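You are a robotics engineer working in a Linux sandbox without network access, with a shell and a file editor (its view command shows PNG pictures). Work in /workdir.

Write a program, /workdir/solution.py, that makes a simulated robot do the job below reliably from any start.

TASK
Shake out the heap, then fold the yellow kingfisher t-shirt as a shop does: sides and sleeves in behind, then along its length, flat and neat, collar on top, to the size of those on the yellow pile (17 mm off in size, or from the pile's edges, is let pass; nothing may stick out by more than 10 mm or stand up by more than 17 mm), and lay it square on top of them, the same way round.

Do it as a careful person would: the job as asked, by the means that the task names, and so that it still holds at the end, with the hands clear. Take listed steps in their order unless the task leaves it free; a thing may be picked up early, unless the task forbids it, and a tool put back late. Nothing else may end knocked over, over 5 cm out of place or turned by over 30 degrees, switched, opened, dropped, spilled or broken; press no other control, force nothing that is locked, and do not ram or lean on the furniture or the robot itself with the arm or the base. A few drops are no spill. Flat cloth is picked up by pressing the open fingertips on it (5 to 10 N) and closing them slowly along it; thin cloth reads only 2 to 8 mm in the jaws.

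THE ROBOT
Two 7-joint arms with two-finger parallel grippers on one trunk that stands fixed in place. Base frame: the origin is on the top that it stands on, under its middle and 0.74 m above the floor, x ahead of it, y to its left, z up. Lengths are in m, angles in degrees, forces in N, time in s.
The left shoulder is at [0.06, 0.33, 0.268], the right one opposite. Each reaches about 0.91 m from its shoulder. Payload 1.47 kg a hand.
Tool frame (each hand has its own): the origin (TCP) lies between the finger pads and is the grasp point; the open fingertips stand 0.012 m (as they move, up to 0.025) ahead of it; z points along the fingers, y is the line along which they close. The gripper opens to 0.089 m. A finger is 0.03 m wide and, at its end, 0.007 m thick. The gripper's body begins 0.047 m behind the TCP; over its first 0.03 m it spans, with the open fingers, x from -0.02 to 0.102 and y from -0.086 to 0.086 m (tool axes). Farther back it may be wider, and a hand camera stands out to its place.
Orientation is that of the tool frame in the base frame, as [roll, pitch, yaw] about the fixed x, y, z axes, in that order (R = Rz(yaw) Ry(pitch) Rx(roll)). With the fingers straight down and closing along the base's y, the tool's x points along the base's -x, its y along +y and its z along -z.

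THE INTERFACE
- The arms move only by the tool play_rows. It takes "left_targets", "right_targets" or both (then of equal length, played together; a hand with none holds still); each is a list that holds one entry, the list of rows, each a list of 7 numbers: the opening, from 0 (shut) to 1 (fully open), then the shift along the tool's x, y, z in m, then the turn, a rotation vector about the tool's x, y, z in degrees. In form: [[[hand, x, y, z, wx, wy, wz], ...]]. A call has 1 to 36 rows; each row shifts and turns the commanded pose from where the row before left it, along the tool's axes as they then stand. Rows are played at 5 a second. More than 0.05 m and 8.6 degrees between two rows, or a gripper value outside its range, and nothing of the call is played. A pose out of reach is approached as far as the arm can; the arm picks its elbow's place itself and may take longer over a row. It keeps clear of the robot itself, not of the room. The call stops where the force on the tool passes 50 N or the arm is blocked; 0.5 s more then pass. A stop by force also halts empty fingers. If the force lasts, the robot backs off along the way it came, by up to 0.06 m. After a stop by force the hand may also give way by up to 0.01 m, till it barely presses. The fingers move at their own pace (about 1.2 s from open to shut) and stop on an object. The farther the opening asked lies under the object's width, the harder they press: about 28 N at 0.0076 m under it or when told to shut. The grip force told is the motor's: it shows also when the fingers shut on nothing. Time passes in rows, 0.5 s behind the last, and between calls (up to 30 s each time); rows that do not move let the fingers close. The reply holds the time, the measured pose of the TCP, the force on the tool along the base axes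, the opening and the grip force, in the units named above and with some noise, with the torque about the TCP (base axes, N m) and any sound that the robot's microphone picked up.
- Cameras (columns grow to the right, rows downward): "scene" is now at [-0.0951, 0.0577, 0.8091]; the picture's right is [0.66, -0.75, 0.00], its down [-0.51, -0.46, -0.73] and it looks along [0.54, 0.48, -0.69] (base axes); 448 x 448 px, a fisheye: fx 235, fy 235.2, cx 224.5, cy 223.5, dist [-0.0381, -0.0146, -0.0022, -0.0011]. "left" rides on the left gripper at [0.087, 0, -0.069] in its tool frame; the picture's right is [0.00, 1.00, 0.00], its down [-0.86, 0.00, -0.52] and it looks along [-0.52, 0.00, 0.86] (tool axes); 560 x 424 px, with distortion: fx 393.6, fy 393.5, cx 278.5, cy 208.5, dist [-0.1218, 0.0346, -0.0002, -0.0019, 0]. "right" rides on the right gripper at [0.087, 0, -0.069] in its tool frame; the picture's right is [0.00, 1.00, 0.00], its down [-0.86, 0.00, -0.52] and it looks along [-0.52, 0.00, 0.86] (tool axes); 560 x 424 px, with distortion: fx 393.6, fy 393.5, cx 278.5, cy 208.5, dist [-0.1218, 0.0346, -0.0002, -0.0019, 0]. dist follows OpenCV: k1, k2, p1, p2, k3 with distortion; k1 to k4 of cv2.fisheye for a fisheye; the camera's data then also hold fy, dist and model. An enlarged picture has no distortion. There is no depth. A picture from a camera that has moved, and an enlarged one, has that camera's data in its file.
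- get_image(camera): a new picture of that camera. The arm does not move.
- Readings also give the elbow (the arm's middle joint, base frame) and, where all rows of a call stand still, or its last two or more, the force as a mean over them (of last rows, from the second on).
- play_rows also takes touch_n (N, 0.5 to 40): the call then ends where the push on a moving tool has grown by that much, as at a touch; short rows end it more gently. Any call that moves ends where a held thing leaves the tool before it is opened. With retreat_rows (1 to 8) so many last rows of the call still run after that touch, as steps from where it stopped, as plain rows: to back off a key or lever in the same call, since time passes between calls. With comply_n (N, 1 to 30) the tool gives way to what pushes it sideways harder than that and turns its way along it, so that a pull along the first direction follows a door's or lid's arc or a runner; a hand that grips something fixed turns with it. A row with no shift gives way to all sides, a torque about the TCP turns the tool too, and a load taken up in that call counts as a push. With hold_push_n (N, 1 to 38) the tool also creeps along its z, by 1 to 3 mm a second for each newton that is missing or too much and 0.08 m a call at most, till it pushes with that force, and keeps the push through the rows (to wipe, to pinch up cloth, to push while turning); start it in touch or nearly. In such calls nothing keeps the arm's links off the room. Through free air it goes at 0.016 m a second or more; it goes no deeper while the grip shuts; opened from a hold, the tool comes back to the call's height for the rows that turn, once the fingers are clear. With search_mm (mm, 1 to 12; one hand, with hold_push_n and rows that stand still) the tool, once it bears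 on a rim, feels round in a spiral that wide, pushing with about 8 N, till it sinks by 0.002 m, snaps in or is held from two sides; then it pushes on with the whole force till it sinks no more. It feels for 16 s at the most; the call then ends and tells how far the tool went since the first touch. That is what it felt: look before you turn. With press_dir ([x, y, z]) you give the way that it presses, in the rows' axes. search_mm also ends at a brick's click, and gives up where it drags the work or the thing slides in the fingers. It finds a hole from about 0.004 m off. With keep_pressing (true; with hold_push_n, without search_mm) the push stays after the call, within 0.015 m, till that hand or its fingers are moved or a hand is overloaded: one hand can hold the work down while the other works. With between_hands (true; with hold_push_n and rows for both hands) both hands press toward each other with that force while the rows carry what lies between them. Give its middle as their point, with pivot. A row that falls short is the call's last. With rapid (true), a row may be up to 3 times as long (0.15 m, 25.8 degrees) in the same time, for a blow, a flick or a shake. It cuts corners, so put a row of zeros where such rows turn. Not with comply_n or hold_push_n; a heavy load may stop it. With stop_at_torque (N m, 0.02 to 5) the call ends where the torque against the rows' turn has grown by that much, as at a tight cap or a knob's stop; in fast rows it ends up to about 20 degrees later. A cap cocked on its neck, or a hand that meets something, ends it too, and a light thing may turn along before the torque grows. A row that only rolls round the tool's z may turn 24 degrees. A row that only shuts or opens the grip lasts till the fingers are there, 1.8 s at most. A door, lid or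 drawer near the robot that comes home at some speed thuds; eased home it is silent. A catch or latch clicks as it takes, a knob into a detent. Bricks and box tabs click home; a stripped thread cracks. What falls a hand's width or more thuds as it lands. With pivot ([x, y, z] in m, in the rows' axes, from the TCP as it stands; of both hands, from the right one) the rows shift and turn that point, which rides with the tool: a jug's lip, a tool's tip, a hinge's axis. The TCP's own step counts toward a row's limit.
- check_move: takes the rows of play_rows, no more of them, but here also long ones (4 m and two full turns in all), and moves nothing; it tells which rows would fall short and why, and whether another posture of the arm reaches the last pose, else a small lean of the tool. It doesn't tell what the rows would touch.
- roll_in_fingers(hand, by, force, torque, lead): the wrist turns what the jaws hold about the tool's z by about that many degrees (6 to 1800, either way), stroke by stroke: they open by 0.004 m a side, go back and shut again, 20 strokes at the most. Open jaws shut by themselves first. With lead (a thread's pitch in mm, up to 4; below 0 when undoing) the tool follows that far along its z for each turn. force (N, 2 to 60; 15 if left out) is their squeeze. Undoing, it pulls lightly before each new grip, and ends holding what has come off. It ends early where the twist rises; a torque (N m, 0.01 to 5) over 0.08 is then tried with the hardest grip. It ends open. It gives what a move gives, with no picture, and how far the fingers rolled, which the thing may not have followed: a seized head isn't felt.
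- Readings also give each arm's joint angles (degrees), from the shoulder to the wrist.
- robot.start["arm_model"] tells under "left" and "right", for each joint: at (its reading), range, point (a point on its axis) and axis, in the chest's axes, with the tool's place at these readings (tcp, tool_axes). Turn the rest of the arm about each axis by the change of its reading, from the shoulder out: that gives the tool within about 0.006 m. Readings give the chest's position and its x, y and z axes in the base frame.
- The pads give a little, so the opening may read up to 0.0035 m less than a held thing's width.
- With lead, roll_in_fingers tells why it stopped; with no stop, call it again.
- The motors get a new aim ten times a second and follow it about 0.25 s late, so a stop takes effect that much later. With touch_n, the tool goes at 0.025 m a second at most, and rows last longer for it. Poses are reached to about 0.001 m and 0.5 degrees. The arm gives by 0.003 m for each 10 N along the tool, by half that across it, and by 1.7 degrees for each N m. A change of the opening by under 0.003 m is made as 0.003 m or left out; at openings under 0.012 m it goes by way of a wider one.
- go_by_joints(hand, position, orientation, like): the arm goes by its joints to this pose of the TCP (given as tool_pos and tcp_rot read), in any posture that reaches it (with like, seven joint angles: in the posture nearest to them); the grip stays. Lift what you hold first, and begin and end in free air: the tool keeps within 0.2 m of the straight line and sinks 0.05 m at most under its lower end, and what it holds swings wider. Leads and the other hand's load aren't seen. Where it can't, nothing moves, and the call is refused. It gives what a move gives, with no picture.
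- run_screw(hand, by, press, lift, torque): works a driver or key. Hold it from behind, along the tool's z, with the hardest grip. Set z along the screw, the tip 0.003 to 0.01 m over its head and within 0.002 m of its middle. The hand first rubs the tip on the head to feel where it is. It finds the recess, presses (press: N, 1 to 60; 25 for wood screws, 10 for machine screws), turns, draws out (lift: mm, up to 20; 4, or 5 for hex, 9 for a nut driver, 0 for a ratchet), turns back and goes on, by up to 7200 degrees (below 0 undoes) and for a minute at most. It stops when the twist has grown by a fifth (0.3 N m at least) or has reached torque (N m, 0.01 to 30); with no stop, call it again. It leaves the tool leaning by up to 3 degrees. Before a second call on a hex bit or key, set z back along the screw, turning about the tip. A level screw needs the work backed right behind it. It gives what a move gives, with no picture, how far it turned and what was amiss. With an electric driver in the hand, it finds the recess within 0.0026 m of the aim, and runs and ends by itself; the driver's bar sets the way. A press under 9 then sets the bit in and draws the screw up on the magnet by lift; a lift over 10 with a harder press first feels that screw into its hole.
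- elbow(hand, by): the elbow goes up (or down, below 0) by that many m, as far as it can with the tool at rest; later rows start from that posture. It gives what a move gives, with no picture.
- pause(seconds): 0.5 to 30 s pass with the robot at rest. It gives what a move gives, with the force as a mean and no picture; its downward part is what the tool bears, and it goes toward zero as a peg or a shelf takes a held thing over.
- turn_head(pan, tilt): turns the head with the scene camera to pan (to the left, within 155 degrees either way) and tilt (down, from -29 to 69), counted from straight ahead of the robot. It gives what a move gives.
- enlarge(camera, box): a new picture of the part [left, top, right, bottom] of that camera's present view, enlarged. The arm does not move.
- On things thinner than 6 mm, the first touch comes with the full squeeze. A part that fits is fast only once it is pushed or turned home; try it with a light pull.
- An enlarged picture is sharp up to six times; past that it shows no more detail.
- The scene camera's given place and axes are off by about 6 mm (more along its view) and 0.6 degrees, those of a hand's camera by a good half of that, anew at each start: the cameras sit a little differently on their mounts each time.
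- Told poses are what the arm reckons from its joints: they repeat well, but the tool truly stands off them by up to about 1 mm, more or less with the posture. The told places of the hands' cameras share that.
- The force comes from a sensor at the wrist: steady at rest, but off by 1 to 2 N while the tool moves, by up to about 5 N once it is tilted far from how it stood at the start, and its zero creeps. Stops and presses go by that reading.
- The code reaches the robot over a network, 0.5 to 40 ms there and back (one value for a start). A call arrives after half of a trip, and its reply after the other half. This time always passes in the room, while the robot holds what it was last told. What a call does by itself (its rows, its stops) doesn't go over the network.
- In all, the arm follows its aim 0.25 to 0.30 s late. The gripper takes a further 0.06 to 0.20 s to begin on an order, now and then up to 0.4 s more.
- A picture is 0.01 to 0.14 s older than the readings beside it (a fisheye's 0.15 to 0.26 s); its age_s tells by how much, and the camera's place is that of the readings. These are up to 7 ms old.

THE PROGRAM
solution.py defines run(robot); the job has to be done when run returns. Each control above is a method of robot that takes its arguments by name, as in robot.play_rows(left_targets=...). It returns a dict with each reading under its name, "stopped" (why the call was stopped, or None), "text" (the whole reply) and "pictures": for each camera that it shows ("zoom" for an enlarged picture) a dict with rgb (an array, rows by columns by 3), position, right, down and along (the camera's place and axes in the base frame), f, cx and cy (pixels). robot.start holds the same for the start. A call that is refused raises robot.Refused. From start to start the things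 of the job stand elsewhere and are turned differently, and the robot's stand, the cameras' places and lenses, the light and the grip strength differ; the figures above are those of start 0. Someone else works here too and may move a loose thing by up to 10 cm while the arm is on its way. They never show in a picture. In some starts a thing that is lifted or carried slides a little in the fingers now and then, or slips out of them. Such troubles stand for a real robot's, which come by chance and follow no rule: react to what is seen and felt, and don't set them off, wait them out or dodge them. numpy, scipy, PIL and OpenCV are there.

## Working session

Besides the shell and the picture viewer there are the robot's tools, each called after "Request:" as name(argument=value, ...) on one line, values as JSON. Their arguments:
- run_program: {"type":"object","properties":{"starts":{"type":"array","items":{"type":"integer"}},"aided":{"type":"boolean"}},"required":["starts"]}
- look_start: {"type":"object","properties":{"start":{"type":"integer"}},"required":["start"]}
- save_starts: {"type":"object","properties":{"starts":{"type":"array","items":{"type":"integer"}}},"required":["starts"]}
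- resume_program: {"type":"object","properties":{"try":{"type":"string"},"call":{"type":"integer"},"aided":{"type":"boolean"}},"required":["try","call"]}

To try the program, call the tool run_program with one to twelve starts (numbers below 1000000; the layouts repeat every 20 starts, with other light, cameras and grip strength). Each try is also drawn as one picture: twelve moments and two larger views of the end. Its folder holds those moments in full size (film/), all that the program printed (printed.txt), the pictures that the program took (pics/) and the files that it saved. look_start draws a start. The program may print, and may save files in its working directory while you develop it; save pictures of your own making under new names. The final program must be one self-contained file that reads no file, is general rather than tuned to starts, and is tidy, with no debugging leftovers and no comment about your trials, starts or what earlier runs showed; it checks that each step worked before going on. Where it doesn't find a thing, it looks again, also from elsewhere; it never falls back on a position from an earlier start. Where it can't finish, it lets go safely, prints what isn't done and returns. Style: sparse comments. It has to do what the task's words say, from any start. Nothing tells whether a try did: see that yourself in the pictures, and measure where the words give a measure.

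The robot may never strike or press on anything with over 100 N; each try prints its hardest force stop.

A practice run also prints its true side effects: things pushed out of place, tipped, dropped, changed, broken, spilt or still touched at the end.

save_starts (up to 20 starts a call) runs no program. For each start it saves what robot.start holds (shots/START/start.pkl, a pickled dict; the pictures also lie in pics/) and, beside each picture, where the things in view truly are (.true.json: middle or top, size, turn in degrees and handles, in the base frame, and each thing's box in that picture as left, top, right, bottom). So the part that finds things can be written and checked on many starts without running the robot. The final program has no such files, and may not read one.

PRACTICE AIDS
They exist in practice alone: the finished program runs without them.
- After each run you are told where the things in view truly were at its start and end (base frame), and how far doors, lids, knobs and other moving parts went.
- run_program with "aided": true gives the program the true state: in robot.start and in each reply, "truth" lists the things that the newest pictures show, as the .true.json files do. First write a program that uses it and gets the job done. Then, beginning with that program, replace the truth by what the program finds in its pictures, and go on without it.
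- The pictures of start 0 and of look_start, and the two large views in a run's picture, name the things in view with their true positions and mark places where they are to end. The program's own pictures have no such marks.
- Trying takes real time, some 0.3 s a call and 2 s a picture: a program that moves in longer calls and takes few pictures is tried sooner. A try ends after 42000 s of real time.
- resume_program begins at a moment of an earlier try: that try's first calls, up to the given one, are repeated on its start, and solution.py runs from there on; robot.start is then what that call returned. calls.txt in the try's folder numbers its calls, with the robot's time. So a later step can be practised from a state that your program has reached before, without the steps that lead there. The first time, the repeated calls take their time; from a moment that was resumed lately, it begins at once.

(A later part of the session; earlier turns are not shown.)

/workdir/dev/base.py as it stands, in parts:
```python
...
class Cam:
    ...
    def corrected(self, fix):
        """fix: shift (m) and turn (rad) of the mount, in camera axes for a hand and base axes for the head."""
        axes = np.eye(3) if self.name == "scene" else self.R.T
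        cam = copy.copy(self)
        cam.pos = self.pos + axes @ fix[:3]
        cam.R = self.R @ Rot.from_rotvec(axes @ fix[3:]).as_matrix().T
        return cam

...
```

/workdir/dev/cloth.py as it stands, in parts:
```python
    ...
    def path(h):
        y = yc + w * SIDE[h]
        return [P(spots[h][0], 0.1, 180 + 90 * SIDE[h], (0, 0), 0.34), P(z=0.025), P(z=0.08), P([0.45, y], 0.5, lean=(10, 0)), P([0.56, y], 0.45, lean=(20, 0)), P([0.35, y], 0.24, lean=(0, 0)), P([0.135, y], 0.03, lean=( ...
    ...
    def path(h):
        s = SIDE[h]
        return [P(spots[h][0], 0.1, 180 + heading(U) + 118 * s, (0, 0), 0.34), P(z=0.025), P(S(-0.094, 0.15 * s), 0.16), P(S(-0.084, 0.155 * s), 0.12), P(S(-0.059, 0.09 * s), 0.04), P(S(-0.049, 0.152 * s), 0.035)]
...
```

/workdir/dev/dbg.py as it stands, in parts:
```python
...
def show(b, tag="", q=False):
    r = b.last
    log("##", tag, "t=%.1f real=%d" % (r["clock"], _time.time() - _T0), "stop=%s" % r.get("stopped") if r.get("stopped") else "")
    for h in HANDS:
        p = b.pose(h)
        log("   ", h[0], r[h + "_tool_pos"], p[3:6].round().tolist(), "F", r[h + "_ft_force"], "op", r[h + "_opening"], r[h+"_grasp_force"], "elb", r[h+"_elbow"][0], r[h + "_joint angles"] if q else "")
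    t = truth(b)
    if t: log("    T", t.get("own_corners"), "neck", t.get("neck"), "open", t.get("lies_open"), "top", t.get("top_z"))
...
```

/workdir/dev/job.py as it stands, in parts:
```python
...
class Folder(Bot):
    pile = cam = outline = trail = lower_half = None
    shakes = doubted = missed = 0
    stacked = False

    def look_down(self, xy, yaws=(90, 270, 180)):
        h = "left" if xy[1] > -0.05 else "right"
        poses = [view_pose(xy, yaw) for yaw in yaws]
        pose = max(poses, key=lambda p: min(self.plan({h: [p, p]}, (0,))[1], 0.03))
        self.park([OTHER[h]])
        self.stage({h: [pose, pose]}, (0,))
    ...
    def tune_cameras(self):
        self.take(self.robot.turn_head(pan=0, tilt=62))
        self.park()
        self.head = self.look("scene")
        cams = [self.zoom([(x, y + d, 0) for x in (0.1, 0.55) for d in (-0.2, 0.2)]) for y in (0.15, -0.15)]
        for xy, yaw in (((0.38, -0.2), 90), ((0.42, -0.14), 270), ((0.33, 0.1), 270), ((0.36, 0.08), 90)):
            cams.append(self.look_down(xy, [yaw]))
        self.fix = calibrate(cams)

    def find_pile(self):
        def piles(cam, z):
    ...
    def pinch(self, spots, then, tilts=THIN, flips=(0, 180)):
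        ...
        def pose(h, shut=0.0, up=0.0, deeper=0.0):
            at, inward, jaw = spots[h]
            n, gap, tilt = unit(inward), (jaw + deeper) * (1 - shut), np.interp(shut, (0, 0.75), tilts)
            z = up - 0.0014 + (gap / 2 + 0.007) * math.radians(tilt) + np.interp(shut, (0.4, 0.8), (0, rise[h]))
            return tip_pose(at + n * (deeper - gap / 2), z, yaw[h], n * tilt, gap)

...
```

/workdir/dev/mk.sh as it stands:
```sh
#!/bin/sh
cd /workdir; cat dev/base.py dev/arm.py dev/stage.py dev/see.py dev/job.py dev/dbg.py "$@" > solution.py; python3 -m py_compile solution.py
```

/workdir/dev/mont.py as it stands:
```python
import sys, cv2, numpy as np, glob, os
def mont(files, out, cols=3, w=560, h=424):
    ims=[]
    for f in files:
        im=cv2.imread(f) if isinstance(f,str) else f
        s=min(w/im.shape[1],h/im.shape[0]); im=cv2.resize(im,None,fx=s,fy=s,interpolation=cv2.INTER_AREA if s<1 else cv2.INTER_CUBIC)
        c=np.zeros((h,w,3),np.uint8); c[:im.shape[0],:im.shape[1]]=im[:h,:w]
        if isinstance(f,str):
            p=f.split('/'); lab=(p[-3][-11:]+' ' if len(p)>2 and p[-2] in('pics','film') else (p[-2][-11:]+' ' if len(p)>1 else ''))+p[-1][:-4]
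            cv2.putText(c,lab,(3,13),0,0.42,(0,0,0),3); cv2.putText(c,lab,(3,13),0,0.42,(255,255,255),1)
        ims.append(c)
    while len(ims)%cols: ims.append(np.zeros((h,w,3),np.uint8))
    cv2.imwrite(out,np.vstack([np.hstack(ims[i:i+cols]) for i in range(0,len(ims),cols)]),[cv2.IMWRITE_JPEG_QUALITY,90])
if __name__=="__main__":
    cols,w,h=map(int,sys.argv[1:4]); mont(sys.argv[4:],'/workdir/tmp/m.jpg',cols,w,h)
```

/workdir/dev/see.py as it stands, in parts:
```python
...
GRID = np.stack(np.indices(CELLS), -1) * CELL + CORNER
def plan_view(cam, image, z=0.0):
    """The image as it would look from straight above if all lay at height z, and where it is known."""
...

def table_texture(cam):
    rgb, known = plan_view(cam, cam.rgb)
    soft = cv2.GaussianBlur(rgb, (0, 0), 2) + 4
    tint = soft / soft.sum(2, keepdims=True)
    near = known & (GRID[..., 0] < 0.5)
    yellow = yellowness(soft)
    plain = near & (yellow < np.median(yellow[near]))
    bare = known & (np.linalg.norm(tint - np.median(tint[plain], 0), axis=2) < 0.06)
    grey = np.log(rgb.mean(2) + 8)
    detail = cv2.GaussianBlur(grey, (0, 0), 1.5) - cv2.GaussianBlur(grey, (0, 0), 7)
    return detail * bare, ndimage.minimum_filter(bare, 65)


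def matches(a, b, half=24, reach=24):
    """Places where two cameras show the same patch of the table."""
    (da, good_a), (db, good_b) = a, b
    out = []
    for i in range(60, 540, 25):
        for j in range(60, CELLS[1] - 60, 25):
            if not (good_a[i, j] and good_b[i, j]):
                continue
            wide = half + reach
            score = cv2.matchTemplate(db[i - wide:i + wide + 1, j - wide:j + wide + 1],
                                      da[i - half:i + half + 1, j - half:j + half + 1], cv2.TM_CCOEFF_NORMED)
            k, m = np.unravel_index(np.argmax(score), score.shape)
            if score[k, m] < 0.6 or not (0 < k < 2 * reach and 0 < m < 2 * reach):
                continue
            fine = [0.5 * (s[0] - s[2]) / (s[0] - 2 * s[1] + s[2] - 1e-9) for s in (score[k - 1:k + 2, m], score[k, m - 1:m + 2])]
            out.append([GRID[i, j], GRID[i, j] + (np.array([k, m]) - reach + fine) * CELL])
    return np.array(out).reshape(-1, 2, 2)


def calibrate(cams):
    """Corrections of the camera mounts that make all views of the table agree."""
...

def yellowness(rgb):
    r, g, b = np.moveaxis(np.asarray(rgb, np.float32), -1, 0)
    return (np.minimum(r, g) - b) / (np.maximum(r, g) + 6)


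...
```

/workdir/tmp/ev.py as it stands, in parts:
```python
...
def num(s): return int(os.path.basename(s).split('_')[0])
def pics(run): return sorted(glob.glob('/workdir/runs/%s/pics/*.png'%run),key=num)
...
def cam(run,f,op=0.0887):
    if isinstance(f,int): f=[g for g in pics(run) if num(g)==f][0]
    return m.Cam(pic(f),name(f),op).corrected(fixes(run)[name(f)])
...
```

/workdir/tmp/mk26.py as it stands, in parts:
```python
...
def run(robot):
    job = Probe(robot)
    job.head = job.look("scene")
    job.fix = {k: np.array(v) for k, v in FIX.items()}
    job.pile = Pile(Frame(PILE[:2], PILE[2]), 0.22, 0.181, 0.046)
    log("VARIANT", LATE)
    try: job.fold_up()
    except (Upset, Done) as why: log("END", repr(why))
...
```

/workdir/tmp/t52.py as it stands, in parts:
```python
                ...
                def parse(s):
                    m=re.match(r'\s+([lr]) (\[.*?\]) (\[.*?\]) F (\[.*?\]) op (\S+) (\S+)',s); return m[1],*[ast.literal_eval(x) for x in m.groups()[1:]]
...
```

```bash
cd /workdir && cat > tmp/t86.py <<'EOF'
import glob,re,ast,numpy as np
from scipy.spatial.transform import Rotation as R
out=[];n=0
for f in sorted(glob.glob('runs/0[345]*/log.txt')):
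    L=open(f).read().split('\n')
    for i,l in enumerate(L):
        if l.startswith('## pressed'):
            for k in (1,2):
                m=re.match(r'\s+([lr]) (\[.*?\]) (\[.*?\]) F (\[.*?\]) op (\S+)',L[i+k])
                if not m: continue
                p=np.array(ast.literal_eval(m[2])); r=R.from_euler('xyz',ast.literal_eval(m[3]),degrees=True).as_matrix(); op=float(m[5])
                if p[2]>0.04: continue
                tips=[p+r@(0,s*op/2,0.025) for s in (1,-1)]
                o=min(tips,key=lambda t:t[2]); n+=1
                tilt=np.degrees(np.arccos(-r[2,2]))
                if o[0]>0.532 and not (0.038<op<0.042 and abs(tilt-4)<0.6): out.append((round(o[0],3),f,m[1],round(tilt),op,m[3],m[4]))
print(n,len(out))
for o in sorted(out): print(*o)
EOF
python3 tmp/t86.py
```

```text
1018 52
0.532 runs/038_start112/log.txt l 82 0.04 [262.0, -3.0, 0.0] [-0.6, 0.4, 3.2]
0.533 runs/032_start2/log.txt l 88 0.0384 [268.0, -3.0, 0.0] [-0.7, 0.4, 3.8]
0.533 runs/036_start3/log.txt r 90 0.0408 [90.0, -3.0, 0.0] [0.0, -0.5, 4.4]
0.533 runs/045_start604/log.txt l 85 0.0395 [265.0, -4.0, 0.0] [0.1, 0.0, 1.9]
0.533 runs/048_start639/log.txt l 87 0.0403 [267.0, -4.0, 0.0] [-0.3, -0.1, 2.3]
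0.534 runs/040_start302/log.txt l 16 0.0325 [196.0, -1.0, 3.0] [-1.4, 0.8, 3.7]
0.534 runs/040_start302/log.txt l 77 0.0316 [103.0, -3.0, -1.0] [-0.2, 0.6, 2.4]
0.534 runs/040_start308/log.txt l 10 0.0321 [170.0, -1.0, -3.0] [-0.4, -0.1, 2.3]
0.534 runs/048_start632/log.txt l 85 0.0405 [265.0, -4.0, 0.0] [-0.5, 0.2, 1.7]
0.534 runs/053_start723/log.txt r 1 0.0321 [179.0, 0.0, 8.0] [-1.3, -1.5, 7.6]
0.535 runs/031_start2/log.txt r 91 0.0333 [89.0, -3.0, 0.0] [0.0, -0.7, 4.0]
0.535 runs/033_start4/log.txt l 69 0.0328 [111.0, -3.0, -1.0] [-0.4, 0.0, 3.1]
0.535 runs/039_start112/log.txt l 116 0.032 [64.0, -3.0, 1.0] [0.1, -0.5, 1.8]
0.535 runs/039_start112/log.txt r 47 0.0316 [227.0, -2.0, 2.0] [-0.3, 0.2, 2.5]
0.535 runs/039_start204/log.txt l 21 0.0323 [159.0, -1.0, -3.0] [-0.5, 0.4, 4.6]
0.535 runs/040_start302/log.txt l 1 0.0316 [179.0, -0.0, -3.0] [-0.2, 0.5, 2.3]
0.535 runs/040_start303/log.txt l 89 0.0402 [269.0, -3.0, 0.0] [-0.1, -0.5, 2.1]
0.535 runs/040_start308/log.txt l 17 0.0323 [197.0, -1.0, 3.0] [0.1, -0.2, 2.2]
0.535 runs/040_start308/log.txt l 67 0.0323 [113.0, -3.0, -1.0] [-0.1, -0.4, 1.5]
0.535 runs/041_start414/log.txt l 86 0.04 [266.0, -3.0, 0.0] [-0.8, 0.5, 4.7]
0.535 runs/042_start418/log.txt l 87 0.04 [267.0, -3.0, 0.0] [-0.3, 0.3, 4.4]
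0.535 runs/045_start608/log.txt l 83 0.0403 [263.0, -4.0, 0.0] [-0.4, 0.0, 3.2]
0.535 runs/048_start626/log.txt l 85 0.0405 [265.0, -4.0, 0.0] [-0.2, 0.7, 2.6]
0.535 runs/053_start723/log.txt r 21 0.0315 [201.0, -1.0, 3.0] [-0.3, -0.8, 2.9]
0.536 runs/032_start3/log.txt l 87 0.0381 [267.0, -3.0, 0.0] [-0.3, -0.4, 4.2]
0.536 runs/036_start3/log.txt l 90 0.0408 [270.0, -3.0, 0.0] [-0.5, 0.0, 3.7]
0.536 runs/040_start302/log.txt r 47 0.0319 [227.0, -6.0, 5.0] [-0.2, 0.5, 3.6]
0.536 runs/045_start614/log.txt l 88 0.0405 [268.0, -4.0, 0.0] [-0.3, 0.8, 3.7]
0.536 runs/048_start622/log.txt l 82 0.0405 [262.0, -4.0, 1.0] [0.7, 0.0, 2.4]
0.536 runs/048_start634/log.txt l 85 0.04 [265.0, -4.0, -0.0] [-0.8, 0.7, 1.6]
0.537 runs/033_start10/log.txt l 27 0.032 [153.0, -4.0, -7.0] [-1.4, 0.0, 2.8]
0.537 runs/038_start210/log.txt l 84 0.04 [264.0, -3.0, 0.0] [-0.9, 0.5, 3.4]
0.537 runs/040_start302/log.txt l 84 0.0409 [264.0, -3.0, 0.0] [0.1, 0.3, 3.2]
0.537 runs/040_start304/log.txt l 83 0.0403 [263.0, -3.0, -0.0] [-0.6, -0.3, 1.3]
0.537 runs/045_start617/log.txt l 83 0.0396 [263.0, -4.0, 0.0] [0.2, -0.5, 1.8]
0.538 runs/053_start723/log.txt l 98 0.0324 [82.0, -3.0, 0.0] [0.4, 0.7, 3.0]
0.539 runs/031_start2/log.txt l 89 0.0439 [269.0, -3.0, 0.0] [-0.6, -0.3, 1.3]
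0.539 runs/033_start4/log.txt l 84 0.04 [264.0, -3.0, 0.0] [0.0, -0.2, 0.7]
0.539 runs/038_start200/log.txt l 84 0.0408 [264.0, -3.0, 0.0] [-0.2, 0.3, 4.5]
0.54 runs/041_start406/log.txt l 85 0.0405 [265.0, -3.0, 0.0] [-0.6, 0.5, 3.9]
0.541 runs/032_start2/log.txt l 7 0.0292 [173.0, 0.0, 3.0] [-1.5, 0.8, 5.2]
0.541 runs/042_start416/log.txt l 84 0.0403 [264.0, -3.0, 0.0] [-0.7, 1.2, 4.2]
0.541 runs/048_start628/log.txt l 83 0.04 [263.0, -4.0, 0.0] [0.0, 0.5, 2.6]
0.544 runs/031_start2/log.txt l 89 0.0381 [269.0, -3.0, 0.0] [0.0, -0.2, 3.5]
0.545 runs/032_start6/log.txt l 83 0.0385 [263.0, -3.0, 0.0] [-0.5, 0.4, 4.1]
0.546 runs/031_start2/log.txt l 89 0.0333 [269.0, -3.0, 0.0] [-1.2, 0.4, 4.8]
0.546 runs/040_start302/log.txt r 140 0.0316 [320.0, -2.0, -2.0] [0.1, 0.6, 2.1]
0.552 runs/042_start417/log.txt l 27 0.0319 [207.0, -1.0, 3.0] [0.5, -0.2, 3.8]
0.553 runs/056_start833/log.txt l 88 0.0323 [92.0, -3.0, -0.0] [-0.2, 0.3, 2.7]
0.557 runs/040_start302/log.txt l 117 0.0319 [63.0, -3.0, 1.0] [-0.2, 0.4, 2.5]
0.562 runs/056_start833/log.txt r 92 0.0317 [272.0, -3.0, -0.0] [1.5, -0.3, 1.9]
0.569 runs/045_start617/log.txt r 98 0.0331 [278.0, -3.0, -0.0] [-0.3, -0.2, 2.9]
```

```bash
cd /workdir && sed -i "s/r=R.from_euler('xyz',ast.literal_eval(m\[3\]),degrees=True).as_matrix()/a=ast.literal_eval(m[3]); r=R.from_rotvec([a[2],-a[1],0],degrees=True).as_matrix()@R.from_euler('z',a[0],degrees=True).as_matrix()@np.diag([-1.,1,-1])/; s/not (0.038<op<0.042 and abs(tilt-4)<0.6)/not (0.0375<op<0.045 and 2.5<tilt<4.6)/" tmp/t86.py && python3 tmp/t86.py
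```

```text
1018 39
0.532 runs/033_start10/log.txt l 3 0.032 [111.0, -3.0, -1.0] [-1.3, 0.4, 5.0]
0.533 runs/033_start4/log.txt r 8 0.0319 [222.0, -5.0, 6.0] [-0.8, -0.8, 4.1]
0.534 runs/030_start1/log.txt r 3 0.0332 [89.0, -3.0, 0.0] [-0.5, 0.2, 5.1]
0.534 runs/045_start617/log.txt l 3 0.0308 [278.0, -3.0, -0.0] [-0.4, 0.3, 4.0]
0.535 runs/032_start2/log.txt r 3 0.0333 [261.0, -3.0, 0.0] [0.0, -0.6, 2.9]
0.535 runs/040_start302/log.txt l 3 0.0316 [179.0, -0.0, -3.0] [-0.2, 0.5, 2.3]
0.536 runs/031_start7/log.txt l 3 0.0328 [273.0, -3.0, -0.0] [0.1, 0.6, 4.7]
0.536 runs/032_start2/log.txt r 3 0.0333 [218.0, -2.0, 2.0] [-3.6, -0.4, 10.6]
0.536 runs/040_start308/log.txt l 3 0.0321 [170.0, -1.0, -3.0] [-0.4, -0.1, 2.3]
0.536 runs/042_start407/log.txt r 3 0.0452 [87.0, -3.0, 0.0] [-0.7, -0.5, 2.7]
0.536 runs/053_start723/log.txt r 8 0.0321 [179.0, 0.0, 8.0] [-1.3, -1.5, 7.6]
0.537 runs/040_start302/log.txt l 3 0.0325 [196.0, -1.0, 3.0] [-1.4, 0.8, 3.7]
0.538 runs/040_start308/log.txt l 3 0.0323 [197.0, -1.0, 3.0] [0.1, -0.2, 2.2]
0.539 runs/053_start723/log.txt r 3 0.0315 [201.0, -1.0, 3.0] [-0.3, -0.8, 2.9]
0.54 runs/032_start2/log.txt l 3 0.0292 [173.0, 0.0, 3.0] [-1.5, 0.8, 5.2]
0.54 runs/033_start10/log.txt l 8 0.032 [153.0, -4.0, -7.0] [-1.4, 0.0, 2.8]
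0.54 runs/039_start204/log.txt l 3 0.0323 [159.0, -1.0, -3.0] [-0.5, 0.4, 4.6]
0.542 runs/040_start302/log.txt l 3 0.0333 [69.0, -3.0, 1.0] [-0.1, 0.3, 3.9]
0.542 runs/040_start302/log.txt r 8 0.0319 [227.0, -6.0, 5.0] [-0.2, 0.5, 3.6]
0.543 runs/030_start1/log.txt l 3 0.0332 [269.0, -3.0, 0.0] [-0.4, 0.8, 4.5]
0.544 runs/032_start6/log.txt r 3 0.0375 [83.0, -3.0, 0.0] [-0.3, 0.3, 2.4]
0.544 runs/033_start3/log.txt l 3 0.0333 [113.0, -3.0, -1.0] [-0.3, 0.3, 2.7]
0.544 runs/033_start3/log.txt r 3 0.0292 [75.0, -3.0, 1.0] [-0.1, 0.0, 3.1]
0.544 runs/045_start617/log.txt l 3 0.0324 [95.0, -3.0, -0.0] [0.1, -0.3, 5.0]
0.545 runs/031_start7/log.txt r 3 0.034 [93.0, -3.0, -0.0] [-1.0, 0.4, 5.1]
0.545 runs/039_start112/log.txt r 3 0.0316 [227.0, -2.0, 2.0] [-0.3, 0.2, 2.5]
0.547 runs/039_start112/log.txt l 3 0.032 [64.0, -3.0, 1.0] [0.1, -0.5, 1.8]
0.547 runs/040_start302/log.txt l 3 0.0316 [103.0, -3.0, -1.0] [-0.2, 0.6, 2.4]
0.547 runs/040_start308/log.txt l 3 0.0323 [113.0, -3.0, -1.0] [-0.1, -0.4, 1.5]
0.548 runs/033_start4/log.txt l 3 0.0328 [111.0, -3.0, -1.0] [-0.4, 0.0, 3.1]
0.549 runs/031_start2/log.txt r 3 0.0333 [89.0, -3.0, 0.0] [0.0, -0.7, 4.0]
0.552 runs/053_start723/log.txt l 3 0.0324 [82.0, -3.0, 0.0] [0.4, 0.7, 3.0]
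0.555 runs/040_start302/log.txt r 3 0.0316 [320.0, -2.0, -2.0] [0.1, 0.6, 2.1]
0.558 runs/042_start417/log.txt l 3 0.0319 [207.0, -1.0, 3.0] [0.5, -0.2, 3.8]
0.561 runs/031_start2/log.txt l 3 0.0333 [269.0, -3.0, 0.0] [-1.2, 0.4, 4.8]
0.567 runs/056_start833/log.txt l 3 0.0323 [92.0, -3.0, -0.0] [-0.2, 0.3, 2.7]
0.57 runs/040_start302/log.txt l 3 0.0319 [63.0, -3.0, 1.0] [-0.2, 0.4, 2.5]
0.576 runs/056_start833/log.txt r 3 0.0317 [272.0, -3.0, -0.0] [1.5, -0.3, 1.9]
0.583 runs/045_start617/log.txt r 3 0.0331 [278.0, -3.0, -0.0] [-0.3, -0.2, 2.9]
```

```bash
cd /workdir && cp dev/see.py tmp/see_062.py && python3 - <<'EOF'
s=open('dev/see.py').read()
old=s[s.index('def table_texture(cam):'):s.index('def matches(')]
new='''def bare_table(rgb, known):
    soft = cv2.GaussianBlur(rgb, (0, 0), 2) + 4
    tint = soft / soft.sum(2, keepdims=True)
    near = known & (GRID[..., 0] < 0.5)
    yellow = yellowness(soft)
    plain = near & (yellow < np.median(yellow[near]))
    return known & (np.linalg.norm(tint - np.median(tint[plain], 0), axis=2) < 0.06)


def far_edge(cams):
    """How far ahead the table's mat reaches."""
    widths = np.any([bare_table(*plan_view(cam, cam.rgb)) for cam in cams], 0).sum(1)
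    rows = ndimage.label(widths > 0.15 * widths.max())[0]
    return GRID[rows == rows[widths.argmax()], 0, 0].max()


def table_texture(cam):
    rgb, known = plan_view(cam, cam.rgb)
    bare = bare_table(rgb, known)
    grey = np.log(rgb.mean(2) + 8)
    detail = cv2.GaussianBlur(grey, (0, 0), 1.5) - cv2.GaussianBlur(grey, (0, 0), 7)
    return detail * bare, ndimage.minimum_filter(bare, 65)


'''
open('dev/see.py','w').write(s.replace(old,new))
s=open('dev/job.py').read()
s=s.replace('''        self.fix = calibrate(cams)
''','''        self.fix = calibrate(cams)
        self.brink = far_edge([cam.corrected(self.fix[cam.name]) for cam in cams[2:]]); log("brink", self.brink)
''')
s=s.replace("    pile = cam = outline = trail = lower_half = None\n","    pile = brink = cam = outline = trail = lower_half = None\n")
s=s.replace('''            z = up - 0.0014 + (gap / 2''','''            if shut < 0.6 and (at + n * (deeper - gap))[0] > self.brink:
                # The outer finger stays up until it is over the table, or it would hook on the edge.
                up, tilt = max(up, 0.0014), tilt - 1.5
            z = up - 0.0014 + (gap / 2''')
open('dev/job.py','w').write(s)
EOF
python3 dev/strip.py tmp/cand.py; head -20 tmp/ev.py; ls runs/062_start1213/pics | head -20
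```

```text
1319 lines; longest 141
import sys,os,glob,json,pickle,cv2,numpy as np,types; sys.path.insert(0,'/workdir/dev')
import mont
from mock import pic
m=types.ModuleType('x'); exec(open('/workdir/tmp/final_057.py').read(),m.__dict__)
PILES=((0.368, 0.393, -4.0),(0.341, 0.427, 6.0),(0.366, 0.402, 5.0),(0.34, 0.417, 14.0),(0.34, 0.399, -6.0),(0.339, 0.43, 5.0),(0.358, 0.394, -4.0),(0.362, 0.412, 0.0),(0.351, 0.397, -3.0),(0.334, 0.427, 6.0),(0.334, 0.391, -6.0),(0.334, 0.404, -1.0),(0.358, 0.388, -2.0),(0.338, 0.424, 4.0),(0.337, 0.412, -9.0),(0.354, 0.395, 5.0),(0.35, 0.413, -7.0),(0.337, 0.408, 1.0),(0.335, 0.392, 7.0),(0.339, 0.413, 1.0))
def num(s): return int(os.path.basename(s).split('_')[0])
def pics(run): return sorted(glob.glob('/workdir/runs/%s/pics/*.png'%run),key=num)
def name(f): n=f[:-4].split('_')[-1]; return {'zoom':'scene'}.get(n,n)
def fixes(run):
    c='/workdir/runs/%s/fix.pkl'%run
    if not os.path.exists(c):
        fs=[f for f in pics(run) if num(f)>0]; i=[k for k,f in enumerate(fs) if f.endswith('zoom.png')][0]
        pickle.dump(m.calibrate([m.Cam(pic(f),name(f),0.0887) for f in fs[i:i+6]]),open(c,'wb'))
    return pickle.load(open(c,'rb'))
def cam(run,f,op=0.0887):
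    if isinstance(f,int): f=[g for g in pics(run) if num(g)==f][0]
    return m.Cam(pic(f),name(f),op).corrected(fixes(run)[name(f)])
def pile(run):
    p=PILES[int(run.split('start')[1])%20]; return m.Frame(p[:2],p[2])
def plan(c,z,box=(40,620,200,800)):
000_left.json
000_left.png
000_right.json
000_right.png
000_scene.json
000_scene.png
005_scene.json
005_scene.png
006_zoom.json
006_zoom.png
007_zoom.json
007_zoom.png
009_right.json
009_right.png
012_right.json
012_right.png
016_left.json
016_left.png
018_left.json
018_left.png
```

```bash
cd /workdir && cat > tmp/t87.py <<'EOF'
import sys,time; sys.path.insert(0,'/workdir/tmp')
from ev import *
c=types.ModuleType('c'); exec(open('/workdir/tmp/cand.py').read(),c.__dict__)
out=[]
for r in sorted(glob.glob('/workdir/runs/05[5789]_*')+glob.glob('/workdir/runs/049_*')+glob.glob('/workdir/runs/062_*')):
    run=os.path.basename(r)
    fs=[f for f in pics(run) if num(f)>0]; i=[k for k,f in enumerate(fs) if f.endswith('zoom.png')][0]
    t=time.time(); out.append('%s %.3f'%(run[9:],c.far_edge([cam(run,f) for f in fs[i+2:i+6]])))
print(' | '.join(out),time.time()-t)
EOF
python3 tmp/t87.py; sed -i 's/    job.pile = Pile/    job.brink = 0.537\n    job.pile = Pile/' tmp/mk26.py && python3 tmp/mk26.py 062_start1213 0 && grep -n "brink" solution.py
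```

```text
720 0.539 | 721 0.538 | 723 0.699 | 724 0.699 | 727 0.540 | 734 0.538 | 829 0.699 | 830 0.536 | 831 0.540 | 833 0.699 | 835 0.540 | 836 0.699 | 900 0.539 | 901 0.540 | 902 0.539 | 903 0.699 | 905 0.540 | 906 0.542 | 908 0.542 | 912 0.538 | 913 0.699 | 917 0.539 | 918 0.540 | 919 0.540 | 1000 0.539 | 1004 0.539 | 1006 0.539 | 1007 0.539 | 1009 0.540 | 1010 0.541 | 1011 0.537 | 1012 0.539 | 1014 0.699 | 1015 0.540 | 1016 0.543 | 1019 0.538 | 1101 0.539 | 1102 0.537 | 1103 0.699 | 1105 0.537 | 1108 0.538 | 1113 0.699 | 1117 0.699 | 1118 0.699 | 1200 0.540 | 1201 0.536 | 1202 0.539 | 1203 0.540 | 1206 0.539 | 1207 0.699 | 1209 0.699 | 1212 0.538 | 1213 0.541 | 1214 0.540 | 1217 0.541 | 1219 0.699 0.46883249282836914
782:    pile = brink = cam = outline = trail = lower_half = None
802:        self.brink = far_edge([cam.corrected(self.fix[cam.name]) for cam in cams[2:]]); log("brink", self.brink)
881:            if shut < 0.6 and (at + n * (deeper - gap))[0] > self.brink:
1380:    job.brink = 0.537
```

Request:
resume_program(try="062_start1213", call=136, aided=true)

```text
start 1213: the program ran to its end; ended at 273 s after 16 calls; force stops 0; side effects: ts tee is still touched; picture: runs/071_start1213/film.png
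truly, at the start (base frame, m): yellow kingfisher t-shirt middle [0.299, 0.087, 0.032], its own corners (two of the hem, then the upper outer ends) [[0.295, 0.166, 0.001], [0.304, 0.094, 0.001], [0.201, 0.038, 0.001], [0.376, 0.142, 0.001]], the middle of its top edge [0.277, 0.003, 0.005], 20% lying open; folded yellow t-shirt middle [0.338, 0.424, 0.043], turned 94.0 degrees; folded yellow t-shirt middle [0.326, 0.418, 0.022], turned 91.0 degrees; shirt ware board middle [0.333, 0.419, 0.006], turned 93.0 degrees
truly, at the end (base frame, m): yellow kingfisher t-shirt middle [0.496, -0.025, 0.009], its own corners (two of the hem, then the upper outer ends) [[0.282, -0.03, 0.012], [0.276, 0.006, 0.011], [0.599, -0.095, 0.012], [0.612, 0.034, 0.006]], the middle of its top edge [0.672, -0.029, 0.043], 48% lying open
```

```bash
cd /workdir && cat > tmp/t88.py <<'EOF'
import sys,time; sys.path.insert(0,'/workdir/tmp')
from ev import *
c=types.ModuleType('c'); exec(open('/workdir/tmp/cand.py').read(),c.__dict__)
ims=[]
for run in ('062_start1207','062_start1219','059_start1113','062_start1213'):
    fs=[f for f in pics(run) if num(f)>0]; i=[k for k,f in enumerate(fs) if f.endswith('zoom.png')][0]
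    cams=[cam(run,f) for f in fs[i+2:i+6]]
    B=np.any([c.bare_table(*c.plan_view(k,k.rgb)) for k in cams],0)
    rgb=c.plan_view(cams[1],cams[1].rgb)[0].astype(np.uint8)
    print(run,B.sum(1)[530:570:2],B.sum(1).max())
    ims.append(np.hstack([rgb[:,:800,::-1],np.dstack([B[:,:900]*255]*3).astype(np.uint8)])[200:])
cv2.imwrite('tmp/m.jpg',cv2.resize(np.vstack(ims),None,fx=0.5,fy=0.5))
EOF
python3 tmp/t88.py
```

```text
062_start1207 [940 924 908 887 866 768 264 193 187 246 641 762 757 752 753 753 753 753
 753 753] 977
062_start1219 [903 884 867 846 829 678 487 440 524 642 736 751 751 751 751 752 752 752
 752 752] 977
059_start1113 [879 862 845 827 807 684 538 509 559 676 761 762 762 762 762 762 762 762
 762 763] 980
062_start1213 [911 891 873 836 616 187 128 106 106 211 671 755 751 751 751 752 752 752
 752 752] 968
```

View /workdir/tmp/m.jpg

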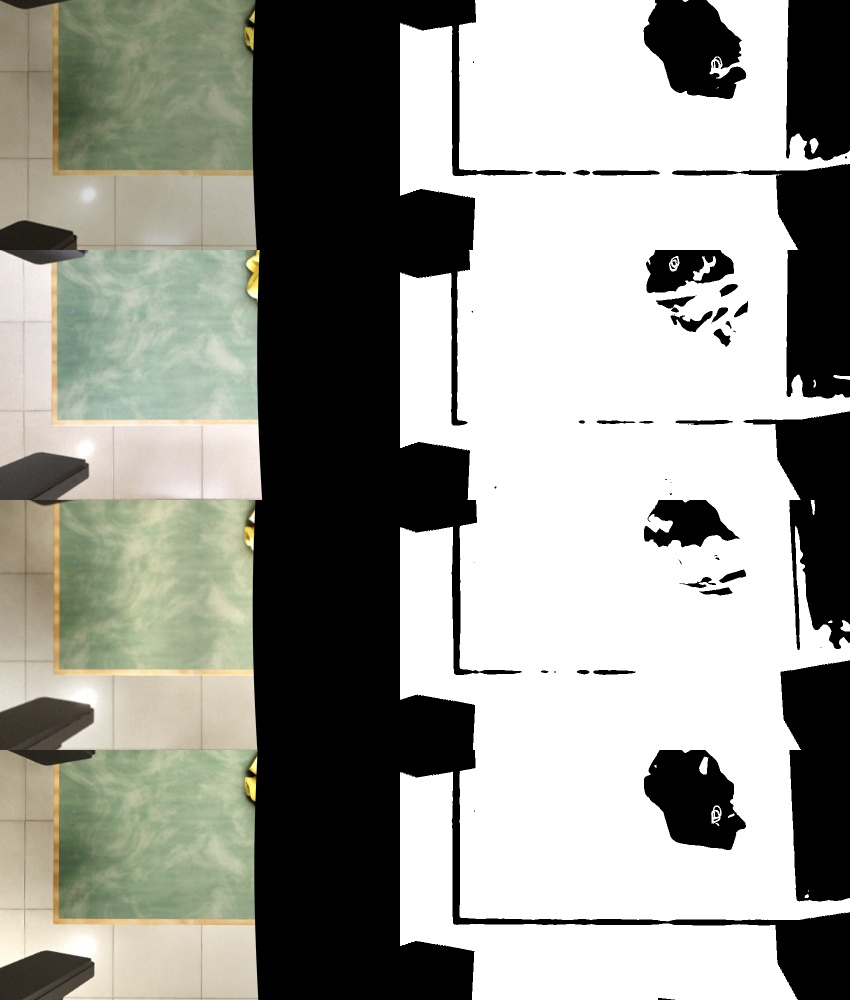

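```bash
cd /workdir && cp tmp/see_062.py dev/see.py && python3 - <<'EOF'
s=open('dev/see.py').read()
s=s.replace('''def yellowness(rgb):''','''def far_edge(cam):
    """How far ahead the table's green mat gives way to its wooden rim."""
    rgb, known = plan_view(cam, cam.rgb)
    rows = known.sum(1) > 300
    redness = np.nanmedian(np.where(known, (rgb[..., 0] + 4) / (rgb[..., 1] + 4), np.nan)[rows], axis=1)
    return GRID[rows, 0, 0][np.argmax(ndimage.gaussian_filter1d(redness, 2, order=1))]


def yellowness(rgb):''')
open('dev/see.py','w').write(s)
s=open('dev/job.py').read()
s=s.replace('''far_edge([cam.corrected(self.fix[cam.name]) for cam in cams[2:]])''','''far_edge(cams[2].corrected(self.fix["right"]))''')
open('dev/job.py','w').write(s)
EOF
python3 dev/strip.py tmp/cand.py; sed -i 's/c.far_edge(\[cam(run,f) for f in fs\[i+2:i+6\]\])/c.far_edge(cam(run,fs[i+2]))/' tmp/t87.py; python3 tmp/t87.py; grep -A3 "## call\|## drawn" runs/071_start1213/log.txt
```

```text
1316 lines; longest 141
720 0.537 | 721 0.536 | 723 0.537 | 724 0.538 | 727 0.538 | 734 0.536 | 829 0.537 | 830 0.536 | 831 0.537 | 833 0.538 | 835 0.537 | 836 0.536 | 900 0.536 | 901 0.536 | 902 0.537 | 903 0.535 | 905 0.536 | 906 0.538 | 908 0.538 | 912 0.537 | 913 0.536 | 917 0.537 | 918 0.537 | 919 0.537 | 1000 0.536 | 1004 0.538 | 1006 0.537 | 1007 0.536 | 1009 0.537 | 1010 0.537 | 1011 0.536 | 1012 0.537 | 1014 0.539 | 1015 0.537 | 1016 0.538 | 1019 0.537 | 1101 0.537 | 1102 0.537 | 1103 0.537 | 1105 0.536 | 1108 0.538 | 1113 0.538 | 1117 0.538 | 1118 0.537 | 1200 0.539 | 1201 0.537 | 1202 0.536 | 1203 0.535 | 1206 0.538 | 1207 0.539 | 1209 0.538 | 1212 0.538 | 1213 0.537 | 1214 0.537 | 1217 0.538 | 1219 0.538 0.06740188598632812
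## call of 3 rows t=267.7 real=8 
    l [0.5328, 0.0393, 0.0593] [268.0, -3.0, -0.0] F [0.2, 0.4, 0.4] op 0.0403 0.0 elb 0.272 
    r [0.5274, -0.0894, 0.059] [88.0, -2.0, 0.0] F [-0.4, 0.1, -0.1] op 0.0396 0.0 elb 0.2541 
    T [[0.118, -0.023, 0.012], [0.112, 0.013, 0.011], [0.431, -0.088, 0.014], [0.446, 0.043, 0.005]] neck [0.534, -0.018, 0.002] open 0.51 top 0.025
## call of 4 rows t=269.4 real=17 
    l [0.5333, 0.0411, 0.0263] [268.0, -3.0, -0.0] F [0.1, 0.9, 1.2] op 0.0403 0.3 elb 0.2849 
    r [0.5266, -0.0896, 0.0276] [88.0, -2.0, 0.0] F [-0.7, 0.2, 2.2] op 0.0396 0.5 elb 0.2689 
    T [[0.118, -0.023, 0.012], [0.112, 0.013, 0.011], [0.432, -0.088, 0.014], [0.446, 0.043, 0.005]] neck [0.534, -0.018, 0.002] open 0.51 top 0.024
--
## call of 9 rows t=271.8 real=42 
    l [0.5177, 0.04, 0.026] [268.0, -10.0, 0.0] F [1.6, 0.3, 6.4] op 0.0032 9.4 elb 0.292 
    r [0.5126, -0.0881, 0.028] [88.0, -10.0, 0.0] F [1.7, 0.5, 7.0] op 0.0032 8.3 elb 0.2769 
    T [[0.119, -0.023, 0.012], [0.113, 0.013, 0.011], [0.435, -0.087, 0.014], [0.448, 0.044, 0.005]] neck [0.515, -0.023, 0.006] open 0.48 top 0.024
--
## call of 5 rows t=273.4 real=58 
    l [0.6755, 0.0359, 0.0655] [268.0, 0.0, 0.0] F [-0.3, 0.0, 0.4] op 0.0032 9.7 elb 0.3271 
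    r [0.6693, -0.094, 0.0651] [88.0, -0.0, -0.0] F [-0.7, 0.4, -0.5] op 0.0029 6.5 elb 0.319 
    T [[0.282, -0.03, 0.012], [0.276, 0.006, 0.011], [0.599, -0.095, 0.012], [0.612, 0.034, 0.006]] neck [0.672, -0.029, 0.043] open 0.48 top 0.052
```

```bash
cd /workdir && python3 tmp/mk26.py 062_start1213 3
```

```text
(no output)
```

Request:
resume_program(try="062_start1213", call=136, aided=true)

```text
start 1213: the program ran to its end; ended at 280 s after 16 calls; force stops 0; side effects: ts tee is still touched; picture: runs/072_start1213/film.png
truly, at the start (base frame, m): yellow kingfisher t-shirt middle [0.299, 0.087, 0.032], its own corners (two of the hem, then the upper outer ends) [[0.295, 0.166, 0.001], [0.304, 0.094, 0.001], [0.201, 0.038, 0.001], [0.376, 0.142, 0.001]], the middle of its top edge [0.277, 0.003, 0.005], 20% lying open; folded yellow t-shirt middle [0.338, 0.424, 0.043], turned 94.0 degrees; folded yellow t-shirt middle [0.326, 0.418, 0.022], turned 91.0 degrees; shirt ware board middle [0.333, 0.419, 0.006], turned 93.0 degrees
truly, at the end (base frame, m): yellow kingfisher t-shirt middle [0.492, -0.031, 0.008], its own corners (two of the hem, then the upper outer ends) [[0.279, -0.045, 0.012], [0.271, -0.009, 0.011], [0.598, -0.098, 0.013], [0.606, 0.032, 0.009]], the middle of its top edge [0.683, -0.024, 0.041], 48% lying open
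```

```bash
cd /workdir && grep -A3 "## call\|## drawn\|VARIANT" runs/072_start1213/log.txt; python3 dev/strip.py; diff tmp/final_062.py solution.py; cat dev/final.py
```

```text
VARIANT 3
wood scene 0.103
## survey t=258.3 real=3 
    l [0.3999, 0.4705, 0.2996] [180.0, -0.0, -0.0] F [0.0, 0.2, 0.2] op 0.0144 0.1 elb 0.0051 
--
## call of 3 rows t=268.2 real=9 
    l [0.533, 0.0402, 0.0596] [268.0, -2.0, 0.0] F [0.0, 0.3, 0.2] op 0.0403 0.0 elb 0.27 
    r [0.5269, -0.0898, 0.0606] [88.0, -2.0, 0.0] F [-0.3, 0.2, 0.0] op 0.0396 0.0 elb 0.2521 
    T [[0.118, -0.023, 0.012], [0.112, 0.013, 0.011], [0.431, -0.088, 0.014], [0.446, 0.043, 0.005]] neck [0.534, -0.018, 0.002] open 0.51 top 0.025
## call of 4 rows t=269.6 real=16 
    l [0.5321, 0.0403, 0.0264] [269.0, -3.0, -0.0] F [0.0, 0.6, 1.2] op 0.0403 0.2 elb 0.2849 
    r [0.5274, -0.0894, 0.0276] [88.0, -2.0, 0.0] F [-0.6, -0.1, 3.5] op 0.04 0.7 elb 0.2689 
    T [[0.118, -0.023, 0.012], [0.112, 0.013, 0.011], [0.432, -0.088, 0.014], [0.446, 0.043, 0.005]] neck [0.534, -0.018, 0.002] open 0.5 top 0.024
--
## call of 9 rows t=278.3 real=132 
    l [0.5171, 0.0405, 0.0258] [268.0, -10.0, 0.0] F [-1.1, 1.1, 7.7] op 0.0025 18.0 elb 0.293 
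    r [0.5106, -0.0875, 0.0276] [88.0, -10.0, 0.0] F [-2.5, 0.4, 9.5] op 0.0032 8.0 elb 0.2781 
    T [[0.118, -0.023, 0.012], [0.113, 0.013, 0.011], [0.433, -0.088, 0.015], [0.446, 0.042, 0.005]] neck [0.521, -0.019, 0.005] open 0.48 top 0.025
--
## call of 5 rows t=280.0 real=153 
    l [0.6762, 0.0356, 0.0648] [268.0, -0.0, 0.0] F [-0.2, 0.1, 0.4] op 0.0022 16.7 elb 0.3271 
    r [0.6706, -0.0944, 0.0642] [88.0, -0.0, 0.0] F [-0.6, 0.1, -0.2] op 0.0025 4.7 elb 0.3203 
    T [[0.279, -0.045, 0.012], [0.271, -0.009, 0.011], [0.598, -0.098, 0.013], [0.606, 0.032, 0.009]] neck [0.683, -0.024, 0.041] open 0.48 top 0.052
1316 lines; longest 141
238a239,246
> def far_edge(cam):
>     """How far ahead the table's green mat gives way to its wooden rim."""
>     rgb, known = plan_view(cam, cam.rgb)
>     rows = known.sum(1) > 300
>     redness = np.nanmedian(np.where(known, (rgb[..., 0] + 4) / (rgb[..., 1] + 4), np.nan)[rows], axis=1)
>     return GRID[rows, 0, 0][np.argmax(ndimage.gaussian_filter1d(redness, 2, order=1))]
> 
> 
743,744c751,755
< def drawn_off(pose, away):
<     """Poses in which the fingers open and wipe the cloth's edge flat as they leave along this heading."""
---
> def drawn_off(pose, away, in_turns=False):
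>     """Poses in which the fingers open and wipe the cloth's edge flat as they leave along this heading.
> 
>     in_turns: the hand stands still for each bit of opening, so that it cannot drag the cloth along.
>     """
746a758,759
>     if in_turns:
>         steps = sorted(steps + ((0, 0, 0.12), (0.005, 0.001, 0.24), (0.01, 0.002, 0.34)))
763c776
<     pile = cam = outline = trail = lower_half = None
---
>     pile = brink = cam = outline = trail = lower_half = None
782a796
>         self.brink = far_edge(cams[2].corrected(self.fix["right"]))
857a872,874
>             if shut < 0.6 and (at + n * (deeper - gap))[0] > self.brink:
>                 # The outer finger stays up until it is over the table, or it would hook on the edge.
>                 up, tilt = max(up, 0.0014), tilt - 1.5
908c925
<     def release(self, away):
---
>     def release(self, away, in_turns=False):
911c928
<             self.go({h: drawn_off(self.aim[h], a) for h, a in away.items()})
---
>             self.go({h: drawn_off(self.aim[h], a, in_turns) for h, a in away.items()})
1181c1198,1199
<             g = Frame(self.pile.frame.at(0, -0.0011 * turn), self.pile.frame.angle - SLEW - turn)
---
>             short = max(self.pile.length + 0.003 - length, 0)
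>             g = Frame(self.pile.frame.at(short / 2, -0.0011 * turn), self.pile.frame.angle - SLEW - turn)
1211c1229
<         self.release(away(pile))
---
>         self.release(away(pile), in_turns=True)


def run(robot):
    folder = Folder(robot)
    try:
        folder.tune_cameras()
        folder.find_pile()
        faults = folder.attempt()
        if faults:
            folder.take_off()
            faults = folder.attempt()
    except (Upset, robot.Refused) as why:
        folder.let_go()
        faults = [f"the shirt is not {'flat and square on' if folder.stacked else 'folded onto'} the pile: {why}"]
    for fault in faults:
        print("Not done:", fault)
```

```bash
cd /workdir && grep -A3 "## call of 5" runs/068_start1213/log.txt; cp solution.py tmp/final_073.py; cp dev/job.py tmp/job_073.py; cp dev/see.py tmp/see_073.py; python3 -c "import ast;ast.parse(open('solution.py').read())"; grep -c "log(\|show(" solution.py
```

```text
## call of 5 rows t=281.4 real=1019 
    l [0.675, 0.0374, 0.065] [268.0, 0.0, 0.0] F [-0.1, 0.1, 0.1] op 0.0025 11.5 elb 0.327 
    r [0.6697, -0.0954, 0.0646] [88.0, -0.0, -0.0] F [-0.5, 0.2, -0.3] op 0.0032 5.5 elb 0.319 
    T [[0.283, -0.041, 0.012], [0.276, -0.005, 0.011], [0.601, -0.098, 0.011], [0.61, 0.032, 0.004]] neck [0.675, -0.027, 0.046] open 0.48 top 0.056
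1
```

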